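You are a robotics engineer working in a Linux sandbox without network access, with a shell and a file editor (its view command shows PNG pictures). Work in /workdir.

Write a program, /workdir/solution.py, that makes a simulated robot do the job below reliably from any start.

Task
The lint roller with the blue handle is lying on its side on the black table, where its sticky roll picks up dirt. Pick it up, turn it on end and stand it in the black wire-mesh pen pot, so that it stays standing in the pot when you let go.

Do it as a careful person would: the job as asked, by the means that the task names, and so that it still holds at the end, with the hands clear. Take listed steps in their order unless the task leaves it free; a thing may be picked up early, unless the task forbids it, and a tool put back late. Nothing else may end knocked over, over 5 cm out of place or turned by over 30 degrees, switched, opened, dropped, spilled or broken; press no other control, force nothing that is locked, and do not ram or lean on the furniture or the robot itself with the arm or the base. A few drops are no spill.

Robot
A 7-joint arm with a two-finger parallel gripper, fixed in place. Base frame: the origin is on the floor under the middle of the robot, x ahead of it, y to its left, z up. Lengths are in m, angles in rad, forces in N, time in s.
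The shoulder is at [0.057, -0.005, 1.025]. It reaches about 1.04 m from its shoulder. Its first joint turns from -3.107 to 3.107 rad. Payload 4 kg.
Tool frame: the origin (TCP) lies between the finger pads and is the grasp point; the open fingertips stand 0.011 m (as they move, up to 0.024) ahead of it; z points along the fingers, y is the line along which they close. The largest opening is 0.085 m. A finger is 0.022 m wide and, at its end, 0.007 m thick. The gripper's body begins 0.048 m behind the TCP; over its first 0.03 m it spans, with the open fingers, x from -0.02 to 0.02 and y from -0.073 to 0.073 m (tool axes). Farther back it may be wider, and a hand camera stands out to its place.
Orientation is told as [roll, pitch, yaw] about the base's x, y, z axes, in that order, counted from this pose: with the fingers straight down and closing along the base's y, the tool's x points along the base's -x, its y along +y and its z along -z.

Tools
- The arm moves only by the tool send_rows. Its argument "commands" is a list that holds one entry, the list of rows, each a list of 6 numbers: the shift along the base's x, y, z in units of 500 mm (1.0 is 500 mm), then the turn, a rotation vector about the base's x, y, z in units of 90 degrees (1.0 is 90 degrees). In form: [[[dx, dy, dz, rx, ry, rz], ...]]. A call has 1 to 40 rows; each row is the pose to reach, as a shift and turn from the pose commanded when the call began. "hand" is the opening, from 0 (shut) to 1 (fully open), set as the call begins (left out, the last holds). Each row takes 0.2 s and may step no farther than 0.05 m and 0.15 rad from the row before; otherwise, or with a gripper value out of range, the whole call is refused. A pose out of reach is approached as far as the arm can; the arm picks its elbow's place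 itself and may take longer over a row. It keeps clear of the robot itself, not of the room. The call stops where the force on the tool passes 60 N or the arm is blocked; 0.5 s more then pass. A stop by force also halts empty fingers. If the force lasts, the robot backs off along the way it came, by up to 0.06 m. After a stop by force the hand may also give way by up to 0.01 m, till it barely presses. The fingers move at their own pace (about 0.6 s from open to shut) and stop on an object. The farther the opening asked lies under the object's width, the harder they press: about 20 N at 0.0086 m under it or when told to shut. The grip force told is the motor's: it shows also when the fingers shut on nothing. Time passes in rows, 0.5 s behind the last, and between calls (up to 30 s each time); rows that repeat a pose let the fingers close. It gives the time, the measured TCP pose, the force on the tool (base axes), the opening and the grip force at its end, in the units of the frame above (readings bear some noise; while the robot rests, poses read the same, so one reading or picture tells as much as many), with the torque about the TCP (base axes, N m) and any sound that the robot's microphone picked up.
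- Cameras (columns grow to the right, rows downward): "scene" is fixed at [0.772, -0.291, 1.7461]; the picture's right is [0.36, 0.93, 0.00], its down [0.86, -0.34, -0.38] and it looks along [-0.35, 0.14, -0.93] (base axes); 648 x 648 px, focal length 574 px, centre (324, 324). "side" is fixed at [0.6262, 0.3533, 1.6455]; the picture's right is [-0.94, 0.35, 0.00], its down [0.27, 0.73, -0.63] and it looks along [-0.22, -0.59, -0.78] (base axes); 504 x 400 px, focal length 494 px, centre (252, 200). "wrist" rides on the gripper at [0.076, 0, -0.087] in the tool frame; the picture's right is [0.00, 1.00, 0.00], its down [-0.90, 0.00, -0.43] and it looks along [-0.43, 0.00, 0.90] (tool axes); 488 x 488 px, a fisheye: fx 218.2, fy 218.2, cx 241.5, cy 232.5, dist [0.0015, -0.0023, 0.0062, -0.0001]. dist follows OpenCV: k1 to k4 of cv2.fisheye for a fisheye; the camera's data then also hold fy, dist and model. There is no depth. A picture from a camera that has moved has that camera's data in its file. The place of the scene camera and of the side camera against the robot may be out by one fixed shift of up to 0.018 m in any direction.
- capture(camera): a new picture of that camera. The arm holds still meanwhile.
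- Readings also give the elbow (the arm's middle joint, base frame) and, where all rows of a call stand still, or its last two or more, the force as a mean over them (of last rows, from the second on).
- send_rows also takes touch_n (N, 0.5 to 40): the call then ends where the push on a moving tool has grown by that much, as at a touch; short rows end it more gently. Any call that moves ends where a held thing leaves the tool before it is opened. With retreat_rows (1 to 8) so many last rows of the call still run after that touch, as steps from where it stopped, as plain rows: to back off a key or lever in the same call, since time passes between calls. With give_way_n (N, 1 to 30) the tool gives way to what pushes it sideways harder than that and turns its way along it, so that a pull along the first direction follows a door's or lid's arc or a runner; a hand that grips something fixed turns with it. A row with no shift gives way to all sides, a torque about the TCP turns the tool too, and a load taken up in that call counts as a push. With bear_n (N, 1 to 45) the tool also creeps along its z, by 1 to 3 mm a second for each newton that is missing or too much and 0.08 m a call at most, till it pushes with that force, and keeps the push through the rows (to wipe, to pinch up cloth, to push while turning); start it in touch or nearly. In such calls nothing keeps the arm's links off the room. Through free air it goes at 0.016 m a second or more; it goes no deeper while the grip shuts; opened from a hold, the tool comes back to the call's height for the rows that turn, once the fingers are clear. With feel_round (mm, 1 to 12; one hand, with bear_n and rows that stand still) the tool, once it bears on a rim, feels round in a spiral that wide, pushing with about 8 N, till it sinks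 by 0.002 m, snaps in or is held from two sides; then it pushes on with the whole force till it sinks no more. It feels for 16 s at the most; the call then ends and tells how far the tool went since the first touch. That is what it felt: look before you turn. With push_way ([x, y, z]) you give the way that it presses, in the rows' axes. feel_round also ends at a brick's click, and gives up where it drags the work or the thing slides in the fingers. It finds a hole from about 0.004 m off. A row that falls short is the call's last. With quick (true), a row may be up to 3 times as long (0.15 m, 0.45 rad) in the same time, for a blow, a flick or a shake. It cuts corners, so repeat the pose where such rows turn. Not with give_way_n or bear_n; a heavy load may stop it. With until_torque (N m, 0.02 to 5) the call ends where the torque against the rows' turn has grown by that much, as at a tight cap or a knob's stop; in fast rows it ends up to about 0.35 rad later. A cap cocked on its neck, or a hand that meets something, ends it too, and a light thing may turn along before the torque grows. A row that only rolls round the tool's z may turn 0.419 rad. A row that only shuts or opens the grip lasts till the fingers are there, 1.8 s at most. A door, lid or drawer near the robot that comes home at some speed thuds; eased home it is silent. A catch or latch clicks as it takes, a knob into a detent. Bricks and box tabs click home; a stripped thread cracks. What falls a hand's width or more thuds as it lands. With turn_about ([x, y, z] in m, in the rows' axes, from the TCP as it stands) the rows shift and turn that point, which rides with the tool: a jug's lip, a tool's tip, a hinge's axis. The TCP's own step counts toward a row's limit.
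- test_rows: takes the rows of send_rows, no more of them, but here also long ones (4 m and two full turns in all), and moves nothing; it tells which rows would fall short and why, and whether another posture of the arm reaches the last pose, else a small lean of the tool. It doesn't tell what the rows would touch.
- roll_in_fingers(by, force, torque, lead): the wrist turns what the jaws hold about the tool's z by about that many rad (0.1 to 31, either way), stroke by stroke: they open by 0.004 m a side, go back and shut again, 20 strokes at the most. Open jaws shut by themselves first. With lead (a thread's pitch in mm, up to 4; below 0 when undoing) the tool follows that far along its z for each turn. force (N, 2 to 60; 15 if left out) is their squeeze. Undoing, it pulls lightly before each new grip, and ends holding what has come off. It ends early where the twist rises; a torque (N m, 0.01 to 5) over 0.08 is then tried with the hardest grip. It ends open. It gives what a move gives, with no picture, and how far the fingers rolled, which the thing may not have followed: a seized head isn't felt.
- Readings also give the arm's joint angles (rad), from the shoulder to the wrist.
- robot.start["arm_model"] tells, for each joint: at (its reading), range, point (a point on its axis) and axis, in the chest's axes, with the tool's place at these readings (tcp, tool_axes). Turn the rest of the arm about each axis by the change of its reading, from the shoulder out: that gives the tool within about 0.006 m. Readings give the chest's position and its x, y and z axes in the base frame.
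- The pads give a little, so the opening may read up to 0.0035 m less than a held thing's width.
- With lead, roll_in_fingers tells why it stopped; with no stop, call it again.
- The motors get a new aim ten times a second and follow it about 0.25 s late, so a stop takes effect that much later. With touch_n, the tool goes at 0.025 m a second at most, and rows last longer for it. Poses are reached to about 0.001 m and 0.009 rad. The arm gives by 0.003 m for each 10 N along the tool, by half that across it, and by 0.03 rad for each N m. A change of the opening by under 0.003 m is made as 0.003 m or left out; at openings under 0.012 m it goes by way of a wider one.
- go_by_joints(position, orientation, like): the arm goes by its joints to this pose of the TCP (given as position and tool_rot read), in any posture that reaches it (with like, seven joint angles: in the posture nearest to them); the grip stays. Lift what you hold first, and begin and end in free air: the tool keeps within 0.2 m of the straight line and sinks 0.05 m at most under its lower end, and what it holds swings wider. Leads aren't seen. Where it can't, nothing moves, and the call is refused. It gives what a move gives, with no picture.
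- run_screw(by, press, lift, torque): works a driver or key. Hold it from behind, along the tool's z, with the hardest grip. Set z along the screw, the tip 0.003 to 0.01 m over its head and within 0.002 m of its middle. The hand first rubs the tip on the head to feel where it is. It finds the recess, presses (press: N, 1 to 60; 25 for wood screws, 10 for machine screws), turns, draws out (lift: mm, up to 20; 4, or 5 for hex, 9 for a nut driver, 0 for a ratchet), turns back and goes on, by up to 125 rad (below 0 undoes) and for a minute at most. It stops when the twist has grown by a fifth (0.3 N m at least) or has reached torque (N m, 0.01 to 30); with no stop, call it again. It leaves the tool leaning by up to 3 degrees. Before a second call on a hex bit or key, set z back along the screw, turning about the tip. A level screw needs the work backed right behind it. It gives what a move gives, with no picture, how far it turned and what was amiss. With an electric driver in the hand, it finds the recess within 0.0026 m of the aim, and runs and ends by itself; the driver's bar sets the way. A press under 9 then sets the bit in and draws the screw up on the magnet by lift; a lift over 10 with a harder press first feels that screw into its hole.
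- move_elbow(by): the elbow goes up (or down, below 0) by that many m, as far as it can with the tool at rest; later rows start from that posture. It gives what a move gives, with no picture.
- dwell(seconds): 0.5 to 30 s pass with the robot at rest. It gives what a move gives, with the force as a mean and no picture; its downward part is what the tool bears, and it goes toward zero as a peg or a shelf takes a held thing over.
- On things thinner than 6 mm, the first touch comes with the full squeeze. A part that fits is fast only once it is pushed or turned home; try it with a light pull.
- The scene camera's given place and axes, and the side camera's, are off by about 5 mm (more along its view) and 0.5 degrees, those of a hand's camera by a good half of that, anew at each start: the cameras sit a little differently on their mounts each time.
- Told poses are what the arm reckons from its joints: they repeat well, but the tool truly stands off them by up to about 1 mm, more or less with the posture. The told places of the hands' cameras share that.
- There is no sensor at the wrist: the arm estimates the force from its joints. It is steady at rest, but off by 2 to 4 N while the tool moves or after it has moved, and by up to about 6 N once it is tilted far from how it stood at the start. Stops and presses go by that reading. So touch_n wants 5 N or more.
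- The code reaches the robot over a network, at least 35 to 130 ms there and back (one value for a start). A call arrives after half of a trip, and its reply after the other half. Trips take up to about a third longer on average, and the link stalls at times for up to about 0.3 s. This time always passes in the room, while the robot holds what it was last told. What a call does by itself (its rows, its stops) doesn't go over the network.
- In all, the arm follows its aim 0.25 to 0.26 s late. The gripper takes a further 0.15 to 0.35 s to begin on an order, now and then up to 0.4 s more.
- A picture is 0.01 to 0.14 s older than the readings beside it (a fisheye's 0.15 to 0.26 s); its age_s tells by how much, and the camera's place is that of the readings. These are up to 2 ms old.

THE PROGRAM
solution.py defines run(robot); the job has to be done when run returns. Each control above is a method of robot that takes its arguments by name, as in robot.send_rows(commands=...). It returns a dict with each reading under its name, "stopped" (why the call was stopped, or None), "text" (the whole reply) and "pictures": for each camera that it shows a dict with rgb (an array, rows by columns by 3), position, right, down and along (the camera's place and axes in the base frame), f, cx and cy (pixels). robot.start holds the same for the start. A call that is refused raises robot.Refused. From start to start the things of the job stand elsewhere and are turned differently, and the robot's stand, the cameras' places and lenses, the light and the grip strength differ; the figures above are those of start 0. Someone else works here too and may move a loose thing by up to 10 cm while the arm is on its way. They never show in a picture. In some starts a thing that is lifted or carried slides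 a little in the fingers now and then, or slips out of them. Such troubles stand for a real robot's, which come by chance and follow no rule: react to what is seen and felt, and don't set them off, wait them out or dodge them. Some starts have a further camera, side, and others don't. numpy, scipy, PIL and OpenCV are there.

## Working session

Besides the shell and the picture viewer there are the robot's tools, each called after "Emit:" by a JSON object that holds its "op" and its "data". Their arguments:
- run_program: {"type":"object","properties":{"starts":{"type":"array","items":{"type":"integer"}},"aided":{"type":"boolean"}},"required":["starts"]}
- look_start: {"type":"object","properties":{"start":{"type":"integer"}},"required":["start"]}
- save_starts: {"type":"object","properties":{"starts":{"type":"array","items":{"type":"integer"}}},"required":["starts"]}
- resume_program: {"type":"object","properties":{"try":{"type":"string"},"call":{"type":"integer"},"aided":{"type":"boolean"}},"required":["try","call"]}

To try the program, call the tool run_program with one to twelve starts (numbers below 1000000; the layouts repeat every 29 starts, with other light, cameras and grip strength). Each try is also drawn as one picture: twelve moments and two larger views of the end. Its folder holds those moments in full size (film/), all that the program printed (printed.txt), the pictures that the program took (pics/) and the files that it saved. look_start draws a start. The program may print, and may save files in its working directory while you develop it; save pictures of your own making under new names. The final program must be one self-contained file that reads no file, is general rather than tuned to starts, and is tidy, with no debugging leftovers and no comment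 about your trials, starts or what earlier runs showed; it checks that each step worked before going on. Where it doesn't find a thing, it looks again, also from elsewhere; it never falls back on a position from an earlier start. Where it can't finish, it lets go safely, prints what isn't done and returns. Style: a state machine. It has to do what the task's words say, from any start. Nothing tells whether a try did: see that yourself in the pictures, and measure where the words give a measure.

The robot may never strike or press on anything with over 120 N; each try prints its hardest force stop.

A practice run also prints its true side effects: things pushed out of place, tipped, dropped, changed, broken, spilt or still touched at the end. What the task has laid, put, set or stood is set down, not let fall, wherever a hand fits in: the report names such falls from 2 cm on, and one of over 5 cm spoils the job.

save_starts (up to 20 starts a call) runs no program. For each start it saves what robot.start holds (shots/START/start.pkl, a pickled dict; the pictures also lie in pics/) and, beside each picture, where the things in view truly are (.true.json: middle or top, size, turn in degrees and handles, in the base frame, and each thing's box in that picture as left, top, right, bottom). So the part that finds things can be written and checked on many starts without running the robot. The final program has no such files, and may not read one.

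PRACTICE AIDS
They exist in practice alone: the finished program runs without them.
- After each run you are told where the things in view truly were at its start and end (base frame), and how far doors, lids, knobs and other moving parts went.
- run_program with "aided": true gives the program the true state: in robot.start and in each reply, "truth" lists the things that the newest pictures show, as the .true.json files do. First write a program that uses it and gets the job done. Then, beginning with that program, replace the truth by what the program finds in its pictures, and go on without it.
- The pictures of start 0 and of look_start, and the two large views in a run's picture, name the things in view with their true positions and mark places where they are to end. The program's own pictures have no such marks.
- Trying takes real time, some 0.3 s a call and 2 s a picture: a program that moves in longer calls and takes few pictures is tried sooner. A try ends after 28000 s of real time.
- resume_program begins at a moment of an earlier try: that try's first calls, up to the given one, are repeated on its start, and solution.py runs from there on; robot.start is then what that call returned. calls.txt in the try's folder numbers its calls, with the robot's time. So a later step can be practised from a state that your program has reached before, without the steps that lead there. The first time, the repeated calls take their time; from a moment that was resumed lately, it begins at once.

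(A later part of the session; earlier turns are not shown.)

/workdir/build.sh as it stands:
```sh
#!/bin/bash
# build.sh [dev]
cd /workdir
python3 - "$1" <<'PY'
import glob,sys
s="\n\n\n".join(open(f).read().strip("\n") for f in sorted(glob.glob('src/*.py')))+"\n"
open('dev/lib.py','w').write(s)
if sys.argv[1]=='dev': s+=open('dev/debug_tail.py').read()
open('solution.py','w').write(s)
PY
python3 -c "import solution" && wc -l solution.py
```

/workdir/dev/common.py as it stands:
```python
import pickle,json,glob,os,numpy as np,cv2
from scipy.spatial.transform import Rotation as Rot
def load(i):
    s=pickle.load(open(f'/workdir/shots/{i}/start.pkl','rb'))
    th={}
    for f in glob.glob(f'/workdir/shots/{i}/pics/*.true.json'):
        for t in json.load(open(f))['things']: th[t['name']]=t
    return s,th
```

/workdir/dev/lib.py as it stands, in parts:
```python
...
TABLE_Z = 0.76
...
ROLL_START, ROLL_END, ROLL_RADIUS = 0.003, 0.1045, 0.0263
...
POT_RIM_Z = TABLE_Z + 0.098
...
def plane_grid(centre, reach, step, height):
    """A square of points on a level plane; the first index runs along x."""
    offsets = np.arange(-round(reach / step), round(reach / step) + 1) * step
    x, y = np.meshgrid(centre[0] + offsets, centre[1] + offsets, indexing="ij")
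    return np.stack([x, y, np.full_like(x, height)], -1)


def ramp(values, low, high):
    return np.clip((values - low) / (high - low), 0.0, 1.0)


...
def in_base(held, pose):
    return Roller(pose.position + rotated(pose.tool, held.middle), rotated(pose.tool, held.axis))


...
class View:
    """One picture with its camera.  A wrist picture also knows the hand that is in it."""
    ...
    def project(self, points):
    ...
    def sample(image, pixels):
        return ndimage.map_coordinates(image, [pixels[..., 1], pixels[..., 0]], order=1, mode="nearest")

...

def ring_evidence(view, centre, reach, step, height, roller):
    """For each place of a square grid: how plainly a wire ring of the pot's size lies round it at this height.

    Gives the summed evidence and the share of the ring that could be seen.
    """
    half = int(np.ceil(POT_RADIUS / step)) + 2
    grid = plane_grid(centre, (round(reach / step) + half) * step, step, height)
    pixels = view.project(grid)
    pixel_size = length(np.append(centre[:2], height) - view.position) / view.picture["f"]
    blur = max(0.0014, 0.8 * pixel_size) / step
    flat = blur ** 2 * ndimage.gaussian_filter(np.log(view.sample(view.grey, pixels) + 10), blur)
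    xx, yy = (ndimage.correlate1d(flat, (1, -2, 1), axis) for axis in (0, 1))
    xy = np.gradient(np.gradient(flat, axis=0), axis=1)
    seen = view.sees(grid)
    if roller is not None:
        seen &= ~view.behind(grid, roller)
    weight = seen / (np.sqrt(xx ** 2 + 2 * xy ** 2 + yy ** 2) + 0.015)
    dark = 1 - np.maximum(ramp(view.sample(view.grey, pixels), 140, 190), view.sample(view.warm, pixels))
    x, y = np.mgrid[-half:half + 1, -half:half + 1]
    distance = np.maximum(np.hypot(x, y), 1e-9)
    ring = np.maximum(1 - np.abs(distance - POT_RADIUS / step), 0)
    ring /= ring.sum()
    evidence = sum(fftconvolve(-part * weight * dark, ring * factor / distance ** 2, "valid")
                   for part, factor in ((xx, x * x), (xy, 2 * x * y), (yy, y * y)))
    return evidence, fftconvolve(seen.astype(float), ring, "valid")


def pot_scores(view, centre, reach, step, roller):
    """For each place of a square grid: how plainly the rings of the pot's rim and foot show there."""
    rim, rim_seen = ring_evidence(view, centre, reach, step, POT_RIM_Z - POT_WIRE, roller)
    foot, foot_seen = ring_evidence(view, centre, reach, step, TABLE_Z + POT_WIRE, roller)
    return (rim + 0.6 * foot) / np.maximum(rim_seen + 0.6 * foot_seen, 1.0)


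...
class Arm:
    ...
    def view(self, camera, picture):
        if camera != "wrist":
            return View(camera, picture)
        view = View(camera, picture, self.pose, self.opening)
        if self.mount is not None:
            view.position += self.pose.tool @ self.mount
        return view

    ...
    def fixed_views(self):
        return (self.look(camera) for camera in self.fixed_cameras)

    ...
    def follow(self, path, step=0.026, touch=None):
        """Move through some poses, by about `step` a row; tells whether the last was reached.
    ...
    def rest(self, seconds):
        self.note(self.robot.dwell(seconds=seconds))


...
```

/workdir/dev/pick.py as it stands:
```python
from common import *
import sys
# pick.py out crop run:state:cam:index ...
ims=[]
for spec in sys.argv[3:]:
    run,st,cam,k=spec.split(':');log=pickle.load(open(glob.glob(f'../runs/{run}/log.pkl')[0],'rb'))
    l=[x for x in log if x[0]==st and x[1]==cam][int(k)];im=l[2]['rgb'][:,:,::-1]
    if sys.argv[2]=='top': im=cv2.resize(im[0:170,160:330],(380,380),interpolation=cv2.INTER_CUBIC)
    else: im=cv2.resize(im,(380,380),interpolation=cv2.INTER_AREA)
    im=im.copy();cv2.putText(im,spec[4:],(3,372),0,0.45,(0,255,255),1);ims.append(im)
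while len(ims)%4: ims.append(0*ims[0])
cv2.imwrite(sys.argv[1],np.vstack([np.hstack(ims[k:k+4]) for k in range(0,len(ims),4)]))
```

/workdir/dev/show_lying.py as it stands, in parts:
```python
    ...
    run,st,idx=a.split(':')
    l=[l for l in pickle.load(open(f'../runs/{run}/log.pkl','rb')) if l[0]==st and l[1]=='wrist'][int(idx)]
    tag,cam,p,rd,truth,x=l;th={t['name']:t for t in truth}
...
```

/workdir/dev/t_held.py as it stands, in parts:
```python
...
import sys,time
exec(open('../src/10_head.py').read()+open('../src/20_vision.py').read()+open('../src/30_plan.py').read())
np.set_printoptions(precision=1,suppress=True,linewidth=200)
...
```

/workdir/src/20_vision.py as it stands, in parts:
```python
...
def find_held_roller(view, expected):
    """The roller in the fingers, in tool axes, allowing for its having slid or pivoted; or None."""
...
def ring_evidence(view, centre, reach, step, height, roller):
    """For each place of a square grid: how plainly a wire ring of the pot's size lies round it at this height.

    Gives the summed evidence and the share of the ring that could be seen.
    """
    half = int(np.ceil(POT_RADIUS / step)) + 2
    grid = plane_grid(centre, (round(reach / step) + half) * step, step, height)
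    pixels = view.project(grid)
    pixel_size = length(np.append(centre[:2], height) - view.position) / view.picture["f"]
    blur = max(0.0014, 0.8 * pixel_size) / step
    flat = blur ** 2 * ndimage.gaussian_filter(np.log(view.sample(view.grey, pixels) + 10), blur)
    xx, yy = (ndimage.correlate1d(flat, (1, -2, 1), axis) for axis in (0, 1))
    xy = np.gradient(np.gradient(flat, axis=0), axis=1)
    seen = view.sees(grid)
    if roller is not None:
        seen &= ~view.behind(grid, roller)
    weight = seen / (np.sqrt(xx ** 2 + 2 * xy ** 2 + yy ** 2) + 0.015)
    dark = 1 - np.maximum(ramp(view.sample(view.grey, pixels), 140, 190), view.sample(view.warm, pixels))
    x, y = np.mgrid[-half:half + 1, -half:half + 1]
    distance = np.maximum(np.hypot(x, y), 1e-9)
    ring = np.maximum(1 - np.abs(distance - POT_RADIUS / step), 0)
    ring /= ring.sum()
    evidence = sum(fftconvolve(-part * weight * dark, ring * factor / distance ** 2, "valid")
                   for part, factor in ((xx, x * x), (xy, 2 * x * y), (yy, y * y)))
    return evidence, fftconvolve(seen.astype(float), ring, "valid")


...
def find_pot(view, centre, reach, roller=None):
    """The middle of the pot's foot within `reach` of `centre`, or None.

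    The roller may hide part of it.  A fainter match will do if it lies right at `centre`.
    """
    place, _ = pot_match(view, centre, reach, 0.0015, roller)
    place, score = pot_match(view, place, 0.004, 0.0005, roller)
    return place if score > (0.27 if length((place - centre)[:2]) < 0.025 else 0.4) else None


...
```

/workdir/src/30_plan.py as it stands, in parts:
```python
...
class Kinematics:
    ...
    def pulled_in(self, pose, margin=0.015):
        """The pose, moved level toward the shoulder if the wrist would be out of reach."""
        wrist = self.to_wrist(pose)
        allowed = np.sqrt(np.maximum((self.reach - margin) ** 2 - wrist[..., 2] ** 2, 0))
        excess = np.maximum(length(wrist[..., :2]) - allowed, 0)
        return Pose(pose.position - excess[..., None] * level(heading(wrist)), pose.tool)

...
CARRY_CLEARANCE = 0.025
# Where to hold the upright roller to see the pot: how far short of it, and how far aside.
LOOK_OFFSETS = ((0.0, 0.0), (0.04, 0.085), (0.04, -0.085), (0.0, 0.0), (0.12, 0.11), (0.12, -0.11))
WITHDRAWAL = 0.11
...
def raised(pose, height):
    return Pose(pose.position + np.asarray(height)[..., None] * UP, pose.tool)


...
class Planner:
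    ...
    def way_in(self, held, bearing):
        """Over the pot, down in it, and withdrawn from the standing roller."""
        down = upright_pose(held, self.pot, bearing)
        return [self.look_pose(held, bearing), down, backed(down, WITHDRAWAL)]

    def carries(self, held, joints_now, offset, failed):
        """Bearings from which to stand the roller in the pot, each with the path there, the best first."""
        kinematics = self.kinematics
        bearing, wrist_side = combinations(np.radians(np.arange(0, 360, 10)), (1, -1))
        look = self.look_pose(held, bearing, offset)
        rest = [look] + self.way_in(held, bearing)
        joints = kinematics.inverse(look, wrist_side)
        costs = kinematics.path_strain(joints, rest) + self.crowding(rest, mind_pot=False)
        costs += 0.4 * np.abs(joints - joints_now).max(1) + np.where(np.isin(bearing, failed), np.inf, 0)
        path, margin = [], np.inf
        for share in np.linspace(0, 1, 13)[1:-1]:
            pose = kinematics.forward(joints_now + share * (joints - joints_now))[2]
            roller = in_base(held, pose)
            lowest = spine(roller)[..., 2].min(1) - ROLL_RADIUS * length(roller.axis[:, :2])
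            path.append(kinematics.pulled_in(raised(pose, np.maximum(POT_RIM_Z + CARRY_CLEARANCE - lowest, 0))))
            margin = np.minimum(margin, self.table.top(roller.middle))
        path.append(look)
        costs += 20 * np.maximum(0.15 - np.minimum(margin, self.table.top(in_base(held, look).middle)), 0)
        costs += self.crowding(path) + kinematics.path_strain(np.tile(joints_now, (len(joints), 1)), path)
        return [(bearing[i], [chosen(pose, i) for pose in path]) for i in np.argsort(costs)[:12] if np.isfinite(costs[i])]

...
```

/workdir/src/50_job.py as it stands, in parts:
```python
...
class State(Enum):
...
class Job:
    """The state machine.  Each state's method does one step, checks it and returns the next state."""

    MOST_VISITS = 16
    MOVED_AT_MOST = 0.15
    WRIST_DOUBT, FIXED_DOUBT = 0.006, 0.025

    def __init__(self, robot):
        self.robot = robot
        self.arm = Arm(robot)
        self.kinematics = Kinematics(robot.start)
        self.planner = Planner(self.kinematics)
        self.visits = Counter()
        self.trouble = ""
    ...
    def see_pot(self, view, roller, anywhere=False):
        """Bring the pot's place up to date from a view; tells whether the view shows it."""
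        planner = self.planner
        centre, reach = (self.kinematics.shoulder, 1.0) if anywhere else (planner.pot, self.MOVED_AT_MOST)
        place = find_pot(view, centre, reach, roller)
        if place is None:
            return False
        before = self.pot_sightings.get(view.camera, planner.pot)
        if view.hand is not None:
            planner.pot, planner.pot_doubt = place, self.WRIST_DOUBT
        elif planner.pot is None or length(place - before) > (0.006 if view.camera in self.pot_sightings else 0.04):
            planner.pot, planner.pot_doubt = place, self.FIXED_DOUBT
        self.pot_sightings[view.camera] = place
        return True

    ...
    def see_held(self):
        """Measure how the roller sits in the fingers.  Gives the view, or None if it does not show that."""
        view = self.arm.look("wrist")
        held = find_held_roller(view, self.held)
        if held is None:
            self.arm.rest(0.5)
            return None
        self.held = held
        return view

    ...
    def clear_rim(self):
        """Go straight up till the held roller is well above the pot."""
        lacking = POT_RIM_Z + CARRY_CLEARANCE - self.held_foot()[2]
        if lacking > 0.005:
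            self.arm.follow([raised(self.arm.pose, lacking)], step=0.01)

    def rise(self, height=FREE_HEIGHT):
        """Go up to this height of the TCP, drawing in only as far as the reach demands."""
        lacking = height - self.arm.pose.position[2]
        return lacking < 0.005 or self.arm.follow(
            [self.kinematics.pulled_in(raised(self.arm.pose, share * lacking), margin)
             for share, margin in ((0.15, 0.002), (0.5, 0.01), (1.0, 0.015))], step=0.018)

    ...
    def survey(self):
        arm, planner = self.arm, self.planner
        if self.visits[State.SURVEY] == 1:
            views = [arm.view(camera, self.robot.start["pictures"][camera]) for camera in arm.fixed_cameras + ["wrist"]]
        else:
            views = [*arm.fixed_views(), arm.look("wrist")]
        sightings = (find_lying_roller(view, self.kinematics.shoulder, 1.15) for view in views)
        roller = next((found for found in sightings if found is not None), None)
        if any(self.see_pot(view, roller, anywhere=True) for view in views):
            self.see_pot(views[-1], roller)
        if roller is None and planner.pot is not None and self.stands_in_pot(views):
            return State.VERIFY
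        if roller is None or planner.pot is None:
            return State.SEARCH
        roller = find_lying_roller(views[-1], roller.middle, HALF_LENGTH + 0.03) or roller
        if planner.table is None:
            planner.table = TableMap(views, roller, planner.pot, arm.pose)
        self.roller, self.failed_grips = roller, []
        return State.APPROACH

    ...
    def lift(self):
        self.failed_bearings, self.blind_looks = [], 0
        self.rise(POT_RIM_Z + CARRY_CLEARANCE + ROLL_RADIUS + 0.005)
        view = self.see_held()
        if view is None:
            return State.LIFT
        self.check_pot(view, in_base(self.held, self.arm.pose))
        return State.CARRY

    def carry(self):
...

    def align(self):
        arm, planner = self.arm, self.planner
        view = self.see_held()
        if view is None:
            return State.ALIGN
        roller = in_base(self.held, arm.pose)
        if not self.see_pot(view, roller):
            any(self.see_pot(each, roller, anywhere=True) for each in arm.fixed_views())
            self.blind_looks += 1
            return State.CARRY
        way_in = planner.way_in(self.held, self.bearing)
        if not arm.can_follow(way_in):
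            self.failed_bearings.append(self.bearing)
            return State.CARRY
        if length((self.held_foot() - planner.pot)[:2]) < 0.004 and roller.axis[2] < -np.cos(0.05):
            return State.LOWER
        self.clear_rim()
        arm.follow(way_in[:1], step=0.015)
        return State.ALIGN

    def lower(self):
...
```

```bash
cd /workdir/dev; export OMP_NUM_THREADS=1; for v in "ramp(ndimage.uniform_filter(view.sample(view.grey, pixels), round(0.02 / step)), 130, 180)" "ramp(ndimage.uniform_filter(view.sample(view.grey, pixels), round(0.02 / step)), 110, 160)"; do V="$v" python3 - <<'EOF'
import os
s=open('lib.py').read()
a=s.index("def ring_evidence"); b=s.index("def pot_scores")
f=s[a:b].replace("ramp(view.sample(view.grey, pixels), 140, 190)",os.environ['V'])
open('try.py','w').write(f)
EOF
echo "$v"; python3 t_pots.py 0.36 0.36; done
```

```text
ramp(ndimage.uniform_filter(view.sample(view.grey, pixels), round(0.02 / step)), 130, 180)
INSPECT:wrist  24 / 76 true [0.28 0.31 0.5  0.6 ] false [0.18 0.23 0.37] err [ 4.1 10.  12.7] margin [0.01 0.08 0.28]
LIFT:wrist     11 / 38 true [0.46 0.49 0.52 0.56] false [0.17 0.26 0.57] err [ 9.  12.5 13. ] margin [0.02 0.07 0.24]
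ALIGN:wrist    65 / 108 true [0.32 0.42 0.47 0.54] false [0.19 0.23 0.3 ] err [1.8 4.3 5.2] margin [0.12 0.21 0.29]
VERIFY:wrist   34 / 34 true [0.38 0.43 0.58 0.61] false [0.18 0.22 0.28] err [2.2 4.1 6. ] margin [0.23 0.25 0.37]
RELAY:wrist    9 / 16 true [0.38 0.46 0.62 0.67] false [0.17 0.23 0.35] err [ 6.2  9.8 10.9] margin [0.21 0.29 0.44]
SURVEY:wrist   4 / 5 true [0.51 0.51 0.52 0.56] false [0.19 0.23 0.24] err [5.8 6.8 7.2] margin [0.28 0.29 0.35]
ALIGN:scene    8 / 8 true [0.59 0.62 0.7  0.73] false [0.21 0.29 0.29] err [16.4 19.5 25.4] margin [0.4  0.4  0.43]
START:scene    40 / 40 true [0.58 0.69 0.76 0.84] false [0.29 0.35 0.42] err [10.  20.6 25.6] margin [0.27 0.4  0.45]
START:wrist    30 / 40 true [0.37 0.46 0.51 0.61] false [0.25 0.31 0.41] err [3.9 7.8 8.7] margin [0.17 0.2  0.27]
START:side     40 / 40 true [0.23 0.35 0.47 0.56] false [0.26 0.32 0.36] err [13.2 20.9 28.7] margin [-0.05  0.08  0.19]
006_start2:LIFT:wrist:0 true 0.58 false 0.57 err 13 vis 1.00 fd 15
007_start105:INSPECT:wrist:1 true 0.38 false 0.37 err 13 vis 0.47 fd 15
007_start105:LIFT:wrist:0 true 0.52 false 0.41 err 13 vis 0.70 fd 15
007_start111:INSPECT:wrist:1 true 0.29 false 0.18 err 3 vis 1.00 fd 87
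008_start111:INSPECT:wrist:1 true 0.28 false 0.20 err 4 vis 1.00 fd 87
009_start205:ALIGN:wrist:1 true 0.34 false 0.19 err 4 vis 0.63 fd 63
009_start206:ALIGN:wrist:0 true 0.32 false 0.20 err 1 vis 0.67 fd 80
s9:START:wrist:0 true 0.45 false 0.41 err 13 vis 0.33 fd 15
s11:START:scene:0 true 0.85 false 0.38 err 4 vis 1.00 fd 422
s14:START:side:0 true 0.23 false 0.28 err 2 vis 1.00 fd 304
s24:START:side:0 true 0.35 false 0.29 err 18 vis 1.00 fd 76
s28:START:scene:0 true 0.87 false 0.42 err 22 vis 1.00 fd 396
s38:START:side:0 true 0.34 false 0.25 err 12 vis 1.00 fd 349
ramp(ndimage.uniform_filter(view.sample(view.grey, pixels), round(0.02 / step)), 110, 160)
INSPECT:wrist  24 / 76 true [0.28 0.29 0.5  0.6 ] false [0.18 0.23 0.34] err [ 4.1 10.  12.7] margin [0.02 0.08 0.29]
LIFT:wrist     11 / 38 true [0.46 0.49 0.52 0.56] false [0.17 0.26 0.57] err [ 9.  12.5 13. ] margin [0.02 0.07 0.24]
ALIGN:wrist    65 / 108 true [0.2  0.37 0.46 0.52] false [0.19 0.23 0.26] err [1.8 4.3 5.2] margin [0.05 0.18 0.28]
VERIFY:wrist   34 / 34 true [0.38 0.44 0.55 0.61] false [0.17 0.21 0.24] err [2.4 4.1 6. ] margin [0.23 0.24 0.35]
RELAY:wrist    9 / 16 true [0.38 0.46 0.62 0.67] false [0.17 0.23 0.35] err [ 6.2  9.8 10.9] margin [0.21 0.29 0.44]
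SURVEY:wrist   4 / 5 true [0.51 0.51 0.52 0.56] false [0.19 0.21 0.21] err [5.8 6.8 7.2] margin [0.3  0.31 0.36]
ALIGN:scene    8 / 8 true [0.59 0.62 0.7  0.73] false [0.21 0.28 0.29] err [16.4 19.5 25.4] margin [0.4  0.4  0.43]
START:scene    40 / 40 true [0.58 0.69 0.76 0.84] false [0.26 0.34 0.39] err [10.  20.6 25.6] margin [0.3  0.41 0.48]
START:wrist    30 / 40 true [0.37 0.46 0.51 0.61] false [0.25 0.31 0.41] err [3.9 7.8 8.7] margin [0.18 0.2  0.27]
START:side     40 / 40 true [0.23 0.35 0.47 0.55] false [0.26 0.31 0.35] err [13.2 20.9 28.7] margin [-0.03  0.08  0.2 ]
006_start2:LIFT:wrist:0 true 0.58 false 0.57 err 13 vis 1.00 fd 15
007_start105:INSPECT:wrist:1 true 0.30 false 0.27 err 13 vis 0.47 fd 15
007_start105:LIFT:wrist:0 true 0.52 false 0.41 err 13 vis 0.70 fd 15
007_start111:INSPECT:wrist:1 true 0.29 false 0.18 err 3 vis 1.00 fd 87
008_start111:INSPECT:wrist:1 true 0.28 false 0.20 err 4 vis 1.00 fd 87
009_start206:ALIGN:wrist:0 true 0.20 false 0.15 err 2 vis 0.67 fd 80
009_start206:ALIGN:wrist:3 true 0.25 false 0.17 err 0 vis 0.67 fd 80
009_start206:ALIGN:wrist:5 true 0.30 false 0.25 err 3 vis 1.00 fd 15
s9:START:wrist:0 true 0.45 false 0.41 err 13 vis 0.33 fd 15
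s14:START:side:0 true 0.23 false 0.26 err 2 vis 1.00 fd 304
s24:START:side:0 true 0.35 false 0.29 err 18 vis 1.00 fd 76
s28:START:scene:0 true 0.87 false 0.39 err 22 vis 1.00 fd 396
s38:START:side:0 true 0.34 false 0.25 err 12 vis 1.00 fd 349
```

```bash
cd /workdir/dev; rm try.py; cd ..; python3 - <<'EOF'
p='src/20_vision.py'
s=open(p).read()
s=s.replace('''    flat = blur ** 2 * ndimage.gaussian_filter(np.log(view.sample(view.grey, pixels) + 10), blur)
''','''    grey = view.sample(view.grey, pixels)
    flat = blur ** 2 * ndimage.gaussian_filter(np.log(grey + 10), blur)
''')
s=s.replace('''    dark = 1 - np.maximum(ramp(view.sample(view.grey, pixels), 140, 190), view.sample(view.warm, pixels))
''','''    pale = ramp(ndimage.uniform_filter(grey, round(0.02 / step)), 135, 185)
    dark = 1 - np.maximum(pale, view.sample(view.warm, pixels))
''')
s=s.replace("< 0.025 else 0.4) else None","< 0.025 else 0.42) else None")
open(p,'w').write(s)
EOF
grep -E '^TAKE|^LIFT|send_rows' runs/009_start207/trace.txt | sed -E 's/ q \[[^]]*\]//' | cut -c1-150 | head -12; cd dev; python3 pick.py ../v/c.png full 009_start207:INSPECT:wrist:2 009_start207:TAKE:wrist:0 009_start207:TAKE:wrist:1 009_start207:LIFT:wrist:0
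```

```text
   #4 send_rows 15 {} t 21.2 p [ 0.793 -0.013  0.962] F [-0.5, -1.1, 0.1] w 0.0853 0.0  
   #6 send_rows 15 {} t 24.9 p [ 0.794 -0.014  0.963] F [0.2, -1.2, -0.5] w 0.0853 0.0  
TAKE lean 35 bank -25 face 1 pot 1
   #9 send_rows 5 {'hand': 0.49411764705882355} t 27.3 p [ 0.794 -0.013  0.963] F [0.0, -1.2, -0.5] w 0.0421 0.1  
   #10 send_rows 8 {} t 29.4 p [0.814 0.016 0.831] F [-1.2, -0.2, -0.6] w 0.0421 0.0  
   #13 send_rows 12 {'touch_n': 8} t 32.8 p [0.822 0.046 0.798] F [0.0, -1.0, -0.1] w 0.0421 0.0  
   #14 send_rows 5 {'hand': 0.0} t 34.7 p [0.822 0.046 0.799] F [0.0, -0.8, -0.5] w 0.0221 20.9  
LIFT 
   #16 send_rows 9 {} t 37.5 p [0.816 0.048 0.914] F [0.5, -1.9, -2.0] w 0.0221 20.4  
   #21 send_rows 23 {} t 43.6 p [ 0.634 -0.097  1.036] F [1.5, -0.4, -0.6] w 0.0221 20.8  
   #24 send_rows 3 {} t 45.4 p [ 0.631 -0.096  1.036] F [0.8, -0.9, -0.7] w 0.0221 20.5  
   #27 send_rows 24 {'touch_n': 5} t 51.3 p [ 0.63  -0.095  0.929] F [0.8, -1.6, -1.5] w 0.0221 20.6  
```

View /workdir/v/c.png

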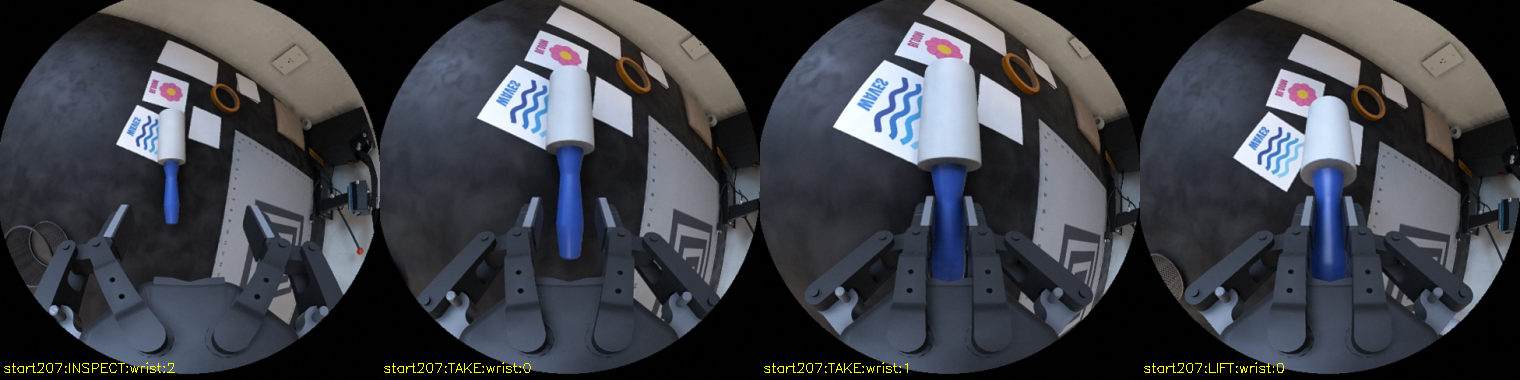

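```bash
cd /workdir/dev; cat > rect.py <<'EOF'
from common import *
import sys
exec(open('lib.py').read())
c=np.array([float(sys.argv[1]),float(sys.argv[2])]);ims=[]
for spec in sys.argv[3:]:
    run,st,cam,k=spec.split(':');l=[x for x in pickle.load(open(f'../runs/{run}/log.pkl','rb')) if x[0]==st and x[1]==cam][int(k)]
    v=View(cam,l[2]);g=plane_grid(c,0.13,0.001,TABLE_Z)[::-1,::-1];uv=v.project(g).astype('f4')
    im=cv2.remap(l[2]['rgb'],uv[...,0],uv[...,1],1)[:,:,::-1].copy();cv2.putText(im,spec[13:],(3,255),0,0.4,(0,255,255),1);ims.append(im)
cv2.imwrite('../v/c.png',np.hstack(ims))
EOF
python3 rect.py 0.78 0.14 009_start207:INSPECT:wrist:0 009_start207:TAKE:wrist:0 009_start207:TAKE:wrist:1 009_start207:LIFT:wrist:0 009_start207:LIFT:scene:0; ls ../runs/009_start207 ../runs/009_start207/film
```

```text
../runs/009_start207:
calls.txt
film
film.png
log.pkl
pics
printed.txt
solution.py
trace.txt

../runs/009_start207/film:
00_0s.png
01_17s.png
02_25s.png
03_25s.png
04_30s.png
05_35s.png
06_38s.png
07_44s.png
08_51s.png
09_59s.png
10_64s.png
11_66s.png
```

View /workdir/v/c.png

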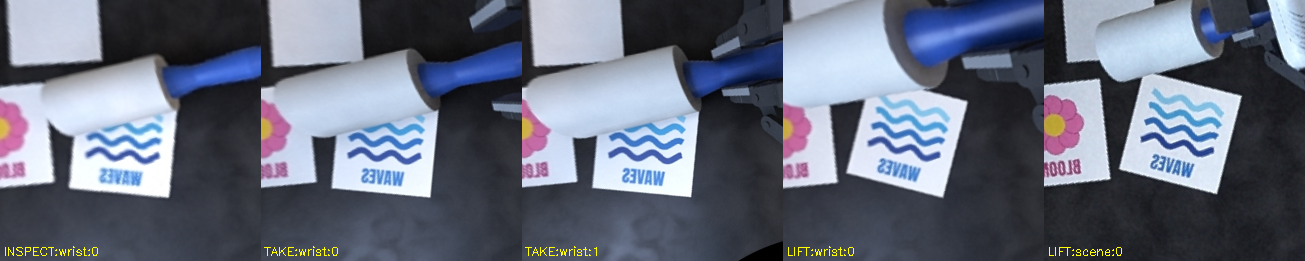

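```bash
cd /workdir; python3 - <<'EOF'
p='src/50_job.py'
s=open(p).read()
s=s.replace("WRIST_DOUBT, FIXED_DOUBT = 0.006, 0.025","CLOSE_DOUBT, WRIST_DOUBT, FIXED_DOUBT = 0.004, 0.006, 0.025")
s=s.replace('''        planner = self.planner
        centre, reach = (self.kinematics.shoulder, 1.0) if anywhere else (planner.pot, self.MOVED_AT_MOST)
''','''        planner = self.planner
        anywhere = anywhere or planner.pot is None
        centre, reach = (self.kinematics.shoulder, 1.0) if anywhere else (planner.pot, self.MOVED_AT_MOST)
''')
s=s.replace("if any(self.see_pot(view, roller, anywhere=True) for view in views):","if any(self.see_pot(view, roller) for view in views):")
a=s.index("    def align(self):"); b=s.index("        way_in = planner.way_in(self.held, self.bearing)")
s=s[:a]+'''    def align(self):
        arm, planner = self.arm, self.planner
        view = self.see_held()
        roller = in_base(self.held, arm.pose)
        if view is not None and self.see_pot(view, roller):
            planner.pot_doubt = self.CLOSE_DOUBT
        else:
            any(self.see_pot(each, roller, anywhere=self.blind_looks > 2) for each in arm.fixed_views())
        if view is None or planner.pot_doubt > self.CLOSE_DOUBT:
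            self.blind_looks += 1
            if self.blind_looks % 3 == 0:
                self.failed_bearings.append(self.bearing)
            return State.CARRY
'''+s[b:]
s=s.replace('''        self.clear_rim()
        if self.visits[State.LOWER] % 2:
''','''        self.clear_rim()
        self.planner.pot_doubt = self.WRIST_DOUBT
        if self.visits[State.LOWER] % 2:
''')
s=s.replace('''        self.failed_bearings, self.blind_looks = [], 0
        self.rise(POT_RIM_Z + CARRY_CLEARANCE + ROLL_RADIUS + 0.005)
        view = self.see_held()
        if view is None:
            return State.LIFT
''','''        self.failed_bearings, self.blind_looks = [], 0
        self.planner.pot_doubt = max(self.planner.pot_doubt, self.WRIST_DOUBT)
        self.rise(POT_RIM_Z + CARRY_CLEARANCE + ROLL_RADIUS + 0.005)
        view = self.see_held()
        if view is None:
            self.arm.follow([self.kinematics.pulled_in(raised(self.arm.pose, 0.04))])
            return State.LIFT if self.visits[State.LIFT] % 3 else State.CARRY
''')
s=s.replace('''        held = find_held_roller(view, self.held)
        if held is None:
            self.arm.rest(0.5)
            return None
''','''        held = find_held_roller(view, self.held)
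        if held is None:
            self.arm.rest(0.5)  # A fresh reading tells whether the roller is still there.
            return None
''')
open(p,'w').write(s)
p='src/30_plan.py'
s=open(p).read()
s=s.replace('''        costs += 0.4 * np.abs(joints - joints_now).max(1) + np.where(np.isin(bearing, failed), np.inf, 0)
''','''        costs += 0.4 * np.abs(joints - joints_now).max(1)
        for tried in failed:
            costs += 5 * ramp(np.cos(bearing - tried), np.cos(0.7), np.cos(0.3))
''')
s=s.replace("LOOK_OFFSETS = ((0.0, 0.0), (0.04, 0.085), (0.04, -0.085), (0.0, 0.0), (0.12, 0.11), (0.12, -0.11))","LOOK_OFFSETS = ((0.0, 0.0), (0.04, 0.085), (0.04, -0.085), (0.0, 0.0), (0.12, 0.11), (0.12, -0.11))")
open(p,'w').write(s)
EOF
./build.sh dev
```

```text
1350 solution.py
```

Emit:
{"op": "run_program", "data": {"starts": [206,212,213,214,215,216,217,218,219,220,221,222]}}

```text
start 206: the program ran to its end; ended at 69 s after 37 calls; force stops 0; side effects: none; picture: runs/010_start206/film.png
truly, at the start (base frame, m): lint roller middle [0.718, 0.111, 0.786], turned 116.0 degrees; pen pot middle [0.299, 0.227, 0.809], turned -106.0 degrees; wave transfer middle [0.565, 0.345, 0.76], its own corners [[0.52, 0.399, 0.76], [0.511, 0.299, 0.76], [0.611, 0.291, 0.76], [0.619, 0.39, 0.76]], 100% lying open; flower transfer middle [0.57, 0.47, 0.76], its own corners [[0.515, 0.514, 0.76], [0.526, 0.415, 0.76], [0.625, 0.425, 0.76], [0.615, 0.525, 0.76]], 100% lying open; blank fabric patch middle [0.685, 0.415, 0.761], its own corners [[0.642, 0.457, 0.761], [0.648, 0.367, 0.761], [0.728, 0.373, 0.761], [0.722, 0.463, 0.761]], 100% lying open; sticky roll middle [0.694, 0.159, 0.786], turned to 0.0 degrees (shut 0.0, open 360.0)
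truly, at the end (base frame, m): lint roller middle [0.298, 0.231, 0.872], turned 40.0 degrees; pen pot middle [0.299, 0.227, 0.809], turned -106.0 degrees; sticky roll middle [0.298, 0.231, 0.818], turned to -10.3 degrees (shut 0.0, open 360.0); wave transfer middle [0.565, 0.345, 0.76], its own corners [[0.52, 0.399, 0.76], [0.511, 0.299, 0.76], [0.611, 0.291, 0.76], [0.619, 0.39, 0.76]], 100% lying open
truly, parts that move: sticky roll turns from 0 (shut) to 360 (open) degrees: 0 at the start, -10.3 to 0 on the way, -10.3 at the end
Done: the lint roller stands in the pen pot.
surv appr insp insp appr insp take lift carr alig lowe seat rele veri t 69.1

start 212: the program ran to its end; ended at 61 s after 34 calls; force stops 0; side effects: none; picture: runs/010_start212/film.png
truly, at the start (base frame, m): lint roller middle [0.755, -0.216, 0.786], turned 28.0 degrees; pen pot middle [0.543, -0.083, 0.809], turned -129.0 degrees
truly, at the end (base frame, m): lint roller middle [0.541, -0.083, 0.872], turned 65.0 degrees; pen pot middle [0.543, -0.083, 0.809], turned -129.0 degrees; sticky roll middle [0.541, -0.083, 0.818], turned to 1.3 degrees (shut 0.0, open 360.0); wave transfer middle [0.815, 0.145, 0.76], its own corners [[0.77, 0.199, 0.76], [0.761, 0.099, 0.76], [0.86, 0.091, 0.76], [0.869, 0.19, 0.76]], 100% lying open
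truly, parts that move: sticky roll turns from 0 (shut) to 360 (open) degrees: 0 at the start, 0 to 1.4 on the way, 1.3 at the end
Done: the lint roller stands in the pen pot.
surv appr insp insp take lift carr alig alig lowe seat rele veri t 60.4

start 213: the program ran to its end; ended at 77 s after 36 calls; force stops 0; side effects: none; picture: runs/010_start213/film.png
truly, at the start (base frame, m): lint roller middle [0.692, 0.11, 0.786], turned 139.0 degrees; pen pot middle [0.461, -0.099, 0.809], turned -38.0 degrees
truly, at the end (base frame, m): lint roller middle [0.459, -0.096, 0.872], turned 166.0 degrees; pen pot middle [0.46, -0.098, 0.809], turned -38.0 degrees; sticky roll middle [0.459, -0.096, 0.818], turned to -5.9 degrees (shut 0.0, open 360.0); wave transfer middle [0.765, 0.145, 0.76], its own corners [[0.72, 0.199, 0.76], [0.711, 0.1, 0.76], [0.81, 0.091, 0.76], [0.819, 0.19, 0.76]], 100% lying open
truly, parts that move: sticky roll turns from 0 (shut) to 360 (open) degrees: 0 at the start, -5.9 to 0 on the way, -5.9 at the end
Done: the lint roller stands in the pen pot.
surv appr insp insp take lift carr alig alig lowe seat rele veri t 76.7

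start 214: the program ran to its end; ended at 87 s after 56 calls; force stops 0; side effects: none; picture: runs/010_start214/film.png
truly, at the start (base frame, m): lint roller middle [0.851, 0.014, 0.786], turned -129.0 degrees; pen pot middle [0.526, -0.065, 0.809], turned -150.0 degrees
truly, at the end (base frame, m): lint roller middle [0.527, -0.063, 0.872], turned 42.0 degrees; pen pot middle [0.526, -0.065, 0.809], turned -150.0 degrees; sticky roll middle [0.527, -0.063, 0.818], turned to -0.0 degrees (shut 0.0, open 360.0)
truly, parts that move: sticky roll turns from 0 (shut) to 360 (open) degrees: 0 at the start, -0.2 to 1.7 on the way, -0 at the end
Done: the lint roller stands in the pen pot.
surv appr insp insp appr insp take rela appr insp take lift carr alig alig lowe seat rele veri t 86.5

start 215: the program ran to its end; ended at 82 s after 52 calls; force stops 0; side effects: none; picture: runs/010_start215/film.png
truly, at the start (base frame, m): lint roller middle [0.76, -0.093, 0.786], turned -147.0 degrees; pen pot middle [0.595, 0.03, 0.809], turned 169.0 degrees
truly, at the end (base frame, m): lint roller middle [0.596, 0.033, 0.872], turned -102.0 degrees; pen pot middle [0.595, 0.03, 0.809], turned 169.0 degrees; sticky roll middle [0.596, 0.033, 0.818], turned to 3.6 degrees (shut 0.0, open 360.0); wave transfer middle [0.815, 0.195, 0.76], its own corners [[0.77, 0.249, 0.76], [0.761, 0.149, 0.76], [0.86, 0.141, 0.76], [0.869, 0.24, 0.76]], 100% lying open
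truly, parts that move: sticky roll turns from 0 (shut) to 360 (open) degrees: 0 at the start, 0 to 3.6 on the way, 3.6 at the end
Done: the lint roller stands in the pen pot.
surv appr insp insp take rela appr insp take lift carr alig alig lowe seat rele veri t 82.4

start 216: the program ran to its end; ended at 61 s after 35 calls; force stops 0; side effects: none; picture: runs/010_start216/film.png
truly, at the start (base frame, m): lint roller middle [0.885, 0.154, 0.786], turned 42.0 degrees; pen pot middle [0.652, 0.118, 0.809], turned -28.0 degrees
truly, at the end (base frame, m): lint roller middle [0.652, 0.119, 0.872], turned 104.0 degrees; pen pot middle [0.652, 0.118, 0.809], turned -28.0 degrees; sticky roll middle [0.652, 0.119, 0.818], turned to 1.5 degrees (shut 0.0, open 360.0); wave transfer middle [0.765, 0.195, 0.76], its own corners [[0.72, 0.249, 0.76], [0.711, 0.149, 0.76], [0.81, 0.141, 0.76], [0.819, 0.24, 0.76]], 100% lying open; flower transfer middle [0.77, 0.32, 0.76], its own corners [[0.715, 0.364, 0.76], [0.726, 0.265, 0.76], [0.825, 0.275, 0.76], [0.815, 0.375, 0.76]], 100% lying open; blank fabric patch middle [0.885, 0.265, 0.761], its own corners [[0.842, 0.307, 0.761], [0.848, 0.217, 0.761], [0.928, 0.223, 0.761], [0.922, 0.312, 0.761]], 100% lying open; blank photo plate middle [0.8, 0.47, 0.761], turned -87.0 degrees
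truly, parts that move: sticky roll turns from 0 (shut) to 360 (open) degrees: 0 at the start, 0 to 1.5 on the way, 1.5 at the end
Done: the lint roller stands in the pen pot.
surv appr insp insp take lift carr alig alig lowe seat rele veri t 60.6

start 217: the program ran to its end; ended at 62 s after 39 calls; force stops 0; side effects: none; picture: runs/010_start217/film.png
truly, at the start (base frame, m): lint roller middle [0.762, -0.159, 0.786], turned 24.0 degrees; pen pot middle [0.449, -0.119, 0.809], turned 127.0 degrees
truly, at the end (base frame, m): lint roller middle [0.449, -0.121, 0.872], turned -154.0 degrees; pen pot middle [0.449, -0.119, 0.809], turned 127.0 degrees; sticky roll middle [0.449, -0.121, 0.818], turned to 0.6 degrees (shut 0.0, open 360.0); wave transfer middle [0.715, 0.195, 0.76], its own corners [[0.67, 0.249, 0.76], [0.661, 0.15, 0.76], [0.76, 0.141, 0.76], [0.769, 0.24, 0.76]], 100% lying open
truly, parts that move: sticky roll turns from 0 (shut) to 360 (open) degrees: 0 at the start, 0 to 0.8 on the way, 0.6 at the end
Done: the lint roller stands in the pen pot.
surv appr insp insp appr insp take lift carr alig alig lowe seat rele veri t 61.6

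start 218: the program ran to its end; ended at 61 s after 38 calls; force stops 0; side effects: none; picture: runs/010_start218/film.png
truly, at the start (base frame, m): lint roller middle [0.715, 0.214, 0.786], turned 75.0 degrees; pen pot middle [0.263, 0.228, 0.809], turned 70.0 degrees
truly, at the end (base frame, m): lint roller middle [0.261, 0.229, 0.872], turned 145.0 degrees; pen pot middle [0.263, 0.228, 0.809], turned 70.0 degrees; sticky roll middle [0.261, 0.229, 0.818], turned to -6.0 degrees (shut 0.0, open 360.0); wave transfer middle [0.565, 0.345, 0.76], its own corners [[0.52, 0.399, 0.76], [0.511, 0.299, 0.76], [0.611, 0.291, 0.76], [0.619, 0.39, 0.76]], 100% lying open
truly, parts that move: sticky roll turns from 0 (shut) to 360 (open) degrees: 0 at the start, -6 to 0 on the way, -6 at the end
Done: the lint roller stands in the pen pot.
surv appr insp insp appr insp take lift carr alig alig lowe seat rele veri t 61.0

start 219: the program ran to its end; ended at 131 s after 75 calls; force stops 0; side effects: none; picture: runs/010_start219/film.png
truly, at the start (base frame, m): lint roller middle [0.776, 0.04, 0.786], turned 179.0 degrees; pen pot middle [0.605, 0.188, 0.809], turned 174.0 degrees
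truly, at the end (base frame, m): lint roller middle [0.612, 0.228, 0.872], turned -92.0 degrees; pen pot middle [0.612, 0.227, 0.809], turned 178.0 degrees; sticky roll middle [0.612, 0.228, 0.818], turned to -33.9 degrees (shut 0.0, open 360.0); wave transfer middle [0.765, 0.195, 0.76], its own corners [[0.72, 0.249, 0.76], [0.711, 0.15, 0.76], [0.81, 0.141, 0.76], [0.819, 0.24, 0.76]], 100% lying open; flower transfer middle [0.77, 0.32, 0.76], its own corners [[0.715, 0.364, 0.76], [0.726, 0.265, 0.76], [0.825, 0.276, 0.76], [0.814, 0.375, 0.76]], 100% lying open; blank fabric patch middle [0.885, 0.265, 0.761], its own corners [[0.842, 0.307, 0.761], [0.848, 0.217, 0.761], [0.928, 0.223, 0.761], [0.922, 0.313, 0.761]], 100% lying open
truly, parts that move: sticky roll turns from 0 (shut) to 360 (open) degrees: 0 at the start, -35.6 to 0.5 on the way, -33.9 at the end
Done: the lint roller stands in the pen pot.
surv appr insp insp take rela appr insp take lift carr reco surv appr insp take lift carr alig alig lowe seat rele veri t 131.2

start 220: the program ran to its end; ended at 71 s after 33 calls; force stops 0; side effects: none; picture: runs/010_start220/film.png
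truly, at the start (base frame, m): lint roller middle [0.688, -0.063, 0.786], turned -92.0 degrees; pen pot middle [0.478, -0.008, 0.809], turned 115.0 degrees; sticky roll middle [0.686, -0.117, 0.786], turned to 0.0 degrees (shut 0.0, open 360.0)
truly, at the end (base frame, m): lint roller middle [0.478, -0.008, 0.872], turned -164.0 degrees; pen pot middle [0.478, -0.008, 0.809], turned 115.0 degrees; sticky roll middle [0.478, -0.008, 0.818], turned to -0.5 degrees (shut 0.0, open 360.0)
truly, parts that move: sticky roll turns from 0 (shut) to 360 (open) degrees: 0 at the start, -0.9 to 0 on the way, -0.5 at the end
Done: the lint roller stands in the pen pot.
surv appr insp insp take lift carr alig alig lowe seat rele veri t 70.8

start 221: the program ran to its end; ended at 103 s after 55 calls; force stops 0; side effects: none; picture: runs/010_start221/film.png
truly, at the start (base frame, m): lint roller middle [0.765, -0.158, 0.786], turned 73.0 degrees; pen pot middle [0.508, -0.029, 0.809], turned -173.0 degrees
truly, at the end (base frame, m): lint roller middle [0.509, -0.025, 0.872], turned -1.0 degrees; pen pot middle [0.508, -0.029, 0.809], turned -173.0 degrees; sticky roll middle [0.509, -0.025, 0.818], turned to -7.9 degrees (shut 0.0, open 360.0)
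truly, parts that move: sticky roll turns from 0 (shut) to 360 (open) degrees: 0 at the start, -7.9 to 0.1 on the way, -7.9 at the end
Done: the lint roller stands in the pen pot.
surv appr insp insp appr insp take lift carr reco surv appr insp take lift carr alig alig lowe seat rele veri t 102.8

start 222: the program ran to its end; ended at 165 s after 130 calls; force stops 0; side effects: none; picture: runs/010_start222/film.png
truly, at the start (base frame, m): lint roller middle [0.712, -0.289, 0.786], turned -149.0 degrees; pen pot middle [0.551, -0.047, 0.809], turned 25.0 degrees
truly, at the end (base frame, m): lint roller middle [0.55, -0.046, 0.872], turned -125.0 degrees; pen pot middle [0.551, -0.047, 0.809], turned 25.0 degrees; sticky roll middle [0.55, -0.046, 0.818], turned to 23.1 degrees (shut 0.0, open 360.0); wave transfer middle [0.765, 0.095, 0.76], its own corners [[0.72, 0.149, 0.76], [0.711, 0.049, 0.76], [0.81, 0.041, 0.76], [0.819, 0.14, 0.76]], 100% lying open
truly, parts that move: sticky roll turns from 0 (shut) to 360 (open) degrees: 0 at the start, -1 to 23.1 on the way, 23.1 at the end
Done: the lint roller stands in the pen pot.
surv appr insp insp take rela appr insp take lift carr reco surv appr insp take insp take insp take insp surv appr insp take insp take insp sear surv appr insp take insp sear surv appr insp take lift carr alig alig lowe seat rele veri t 164.8
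```

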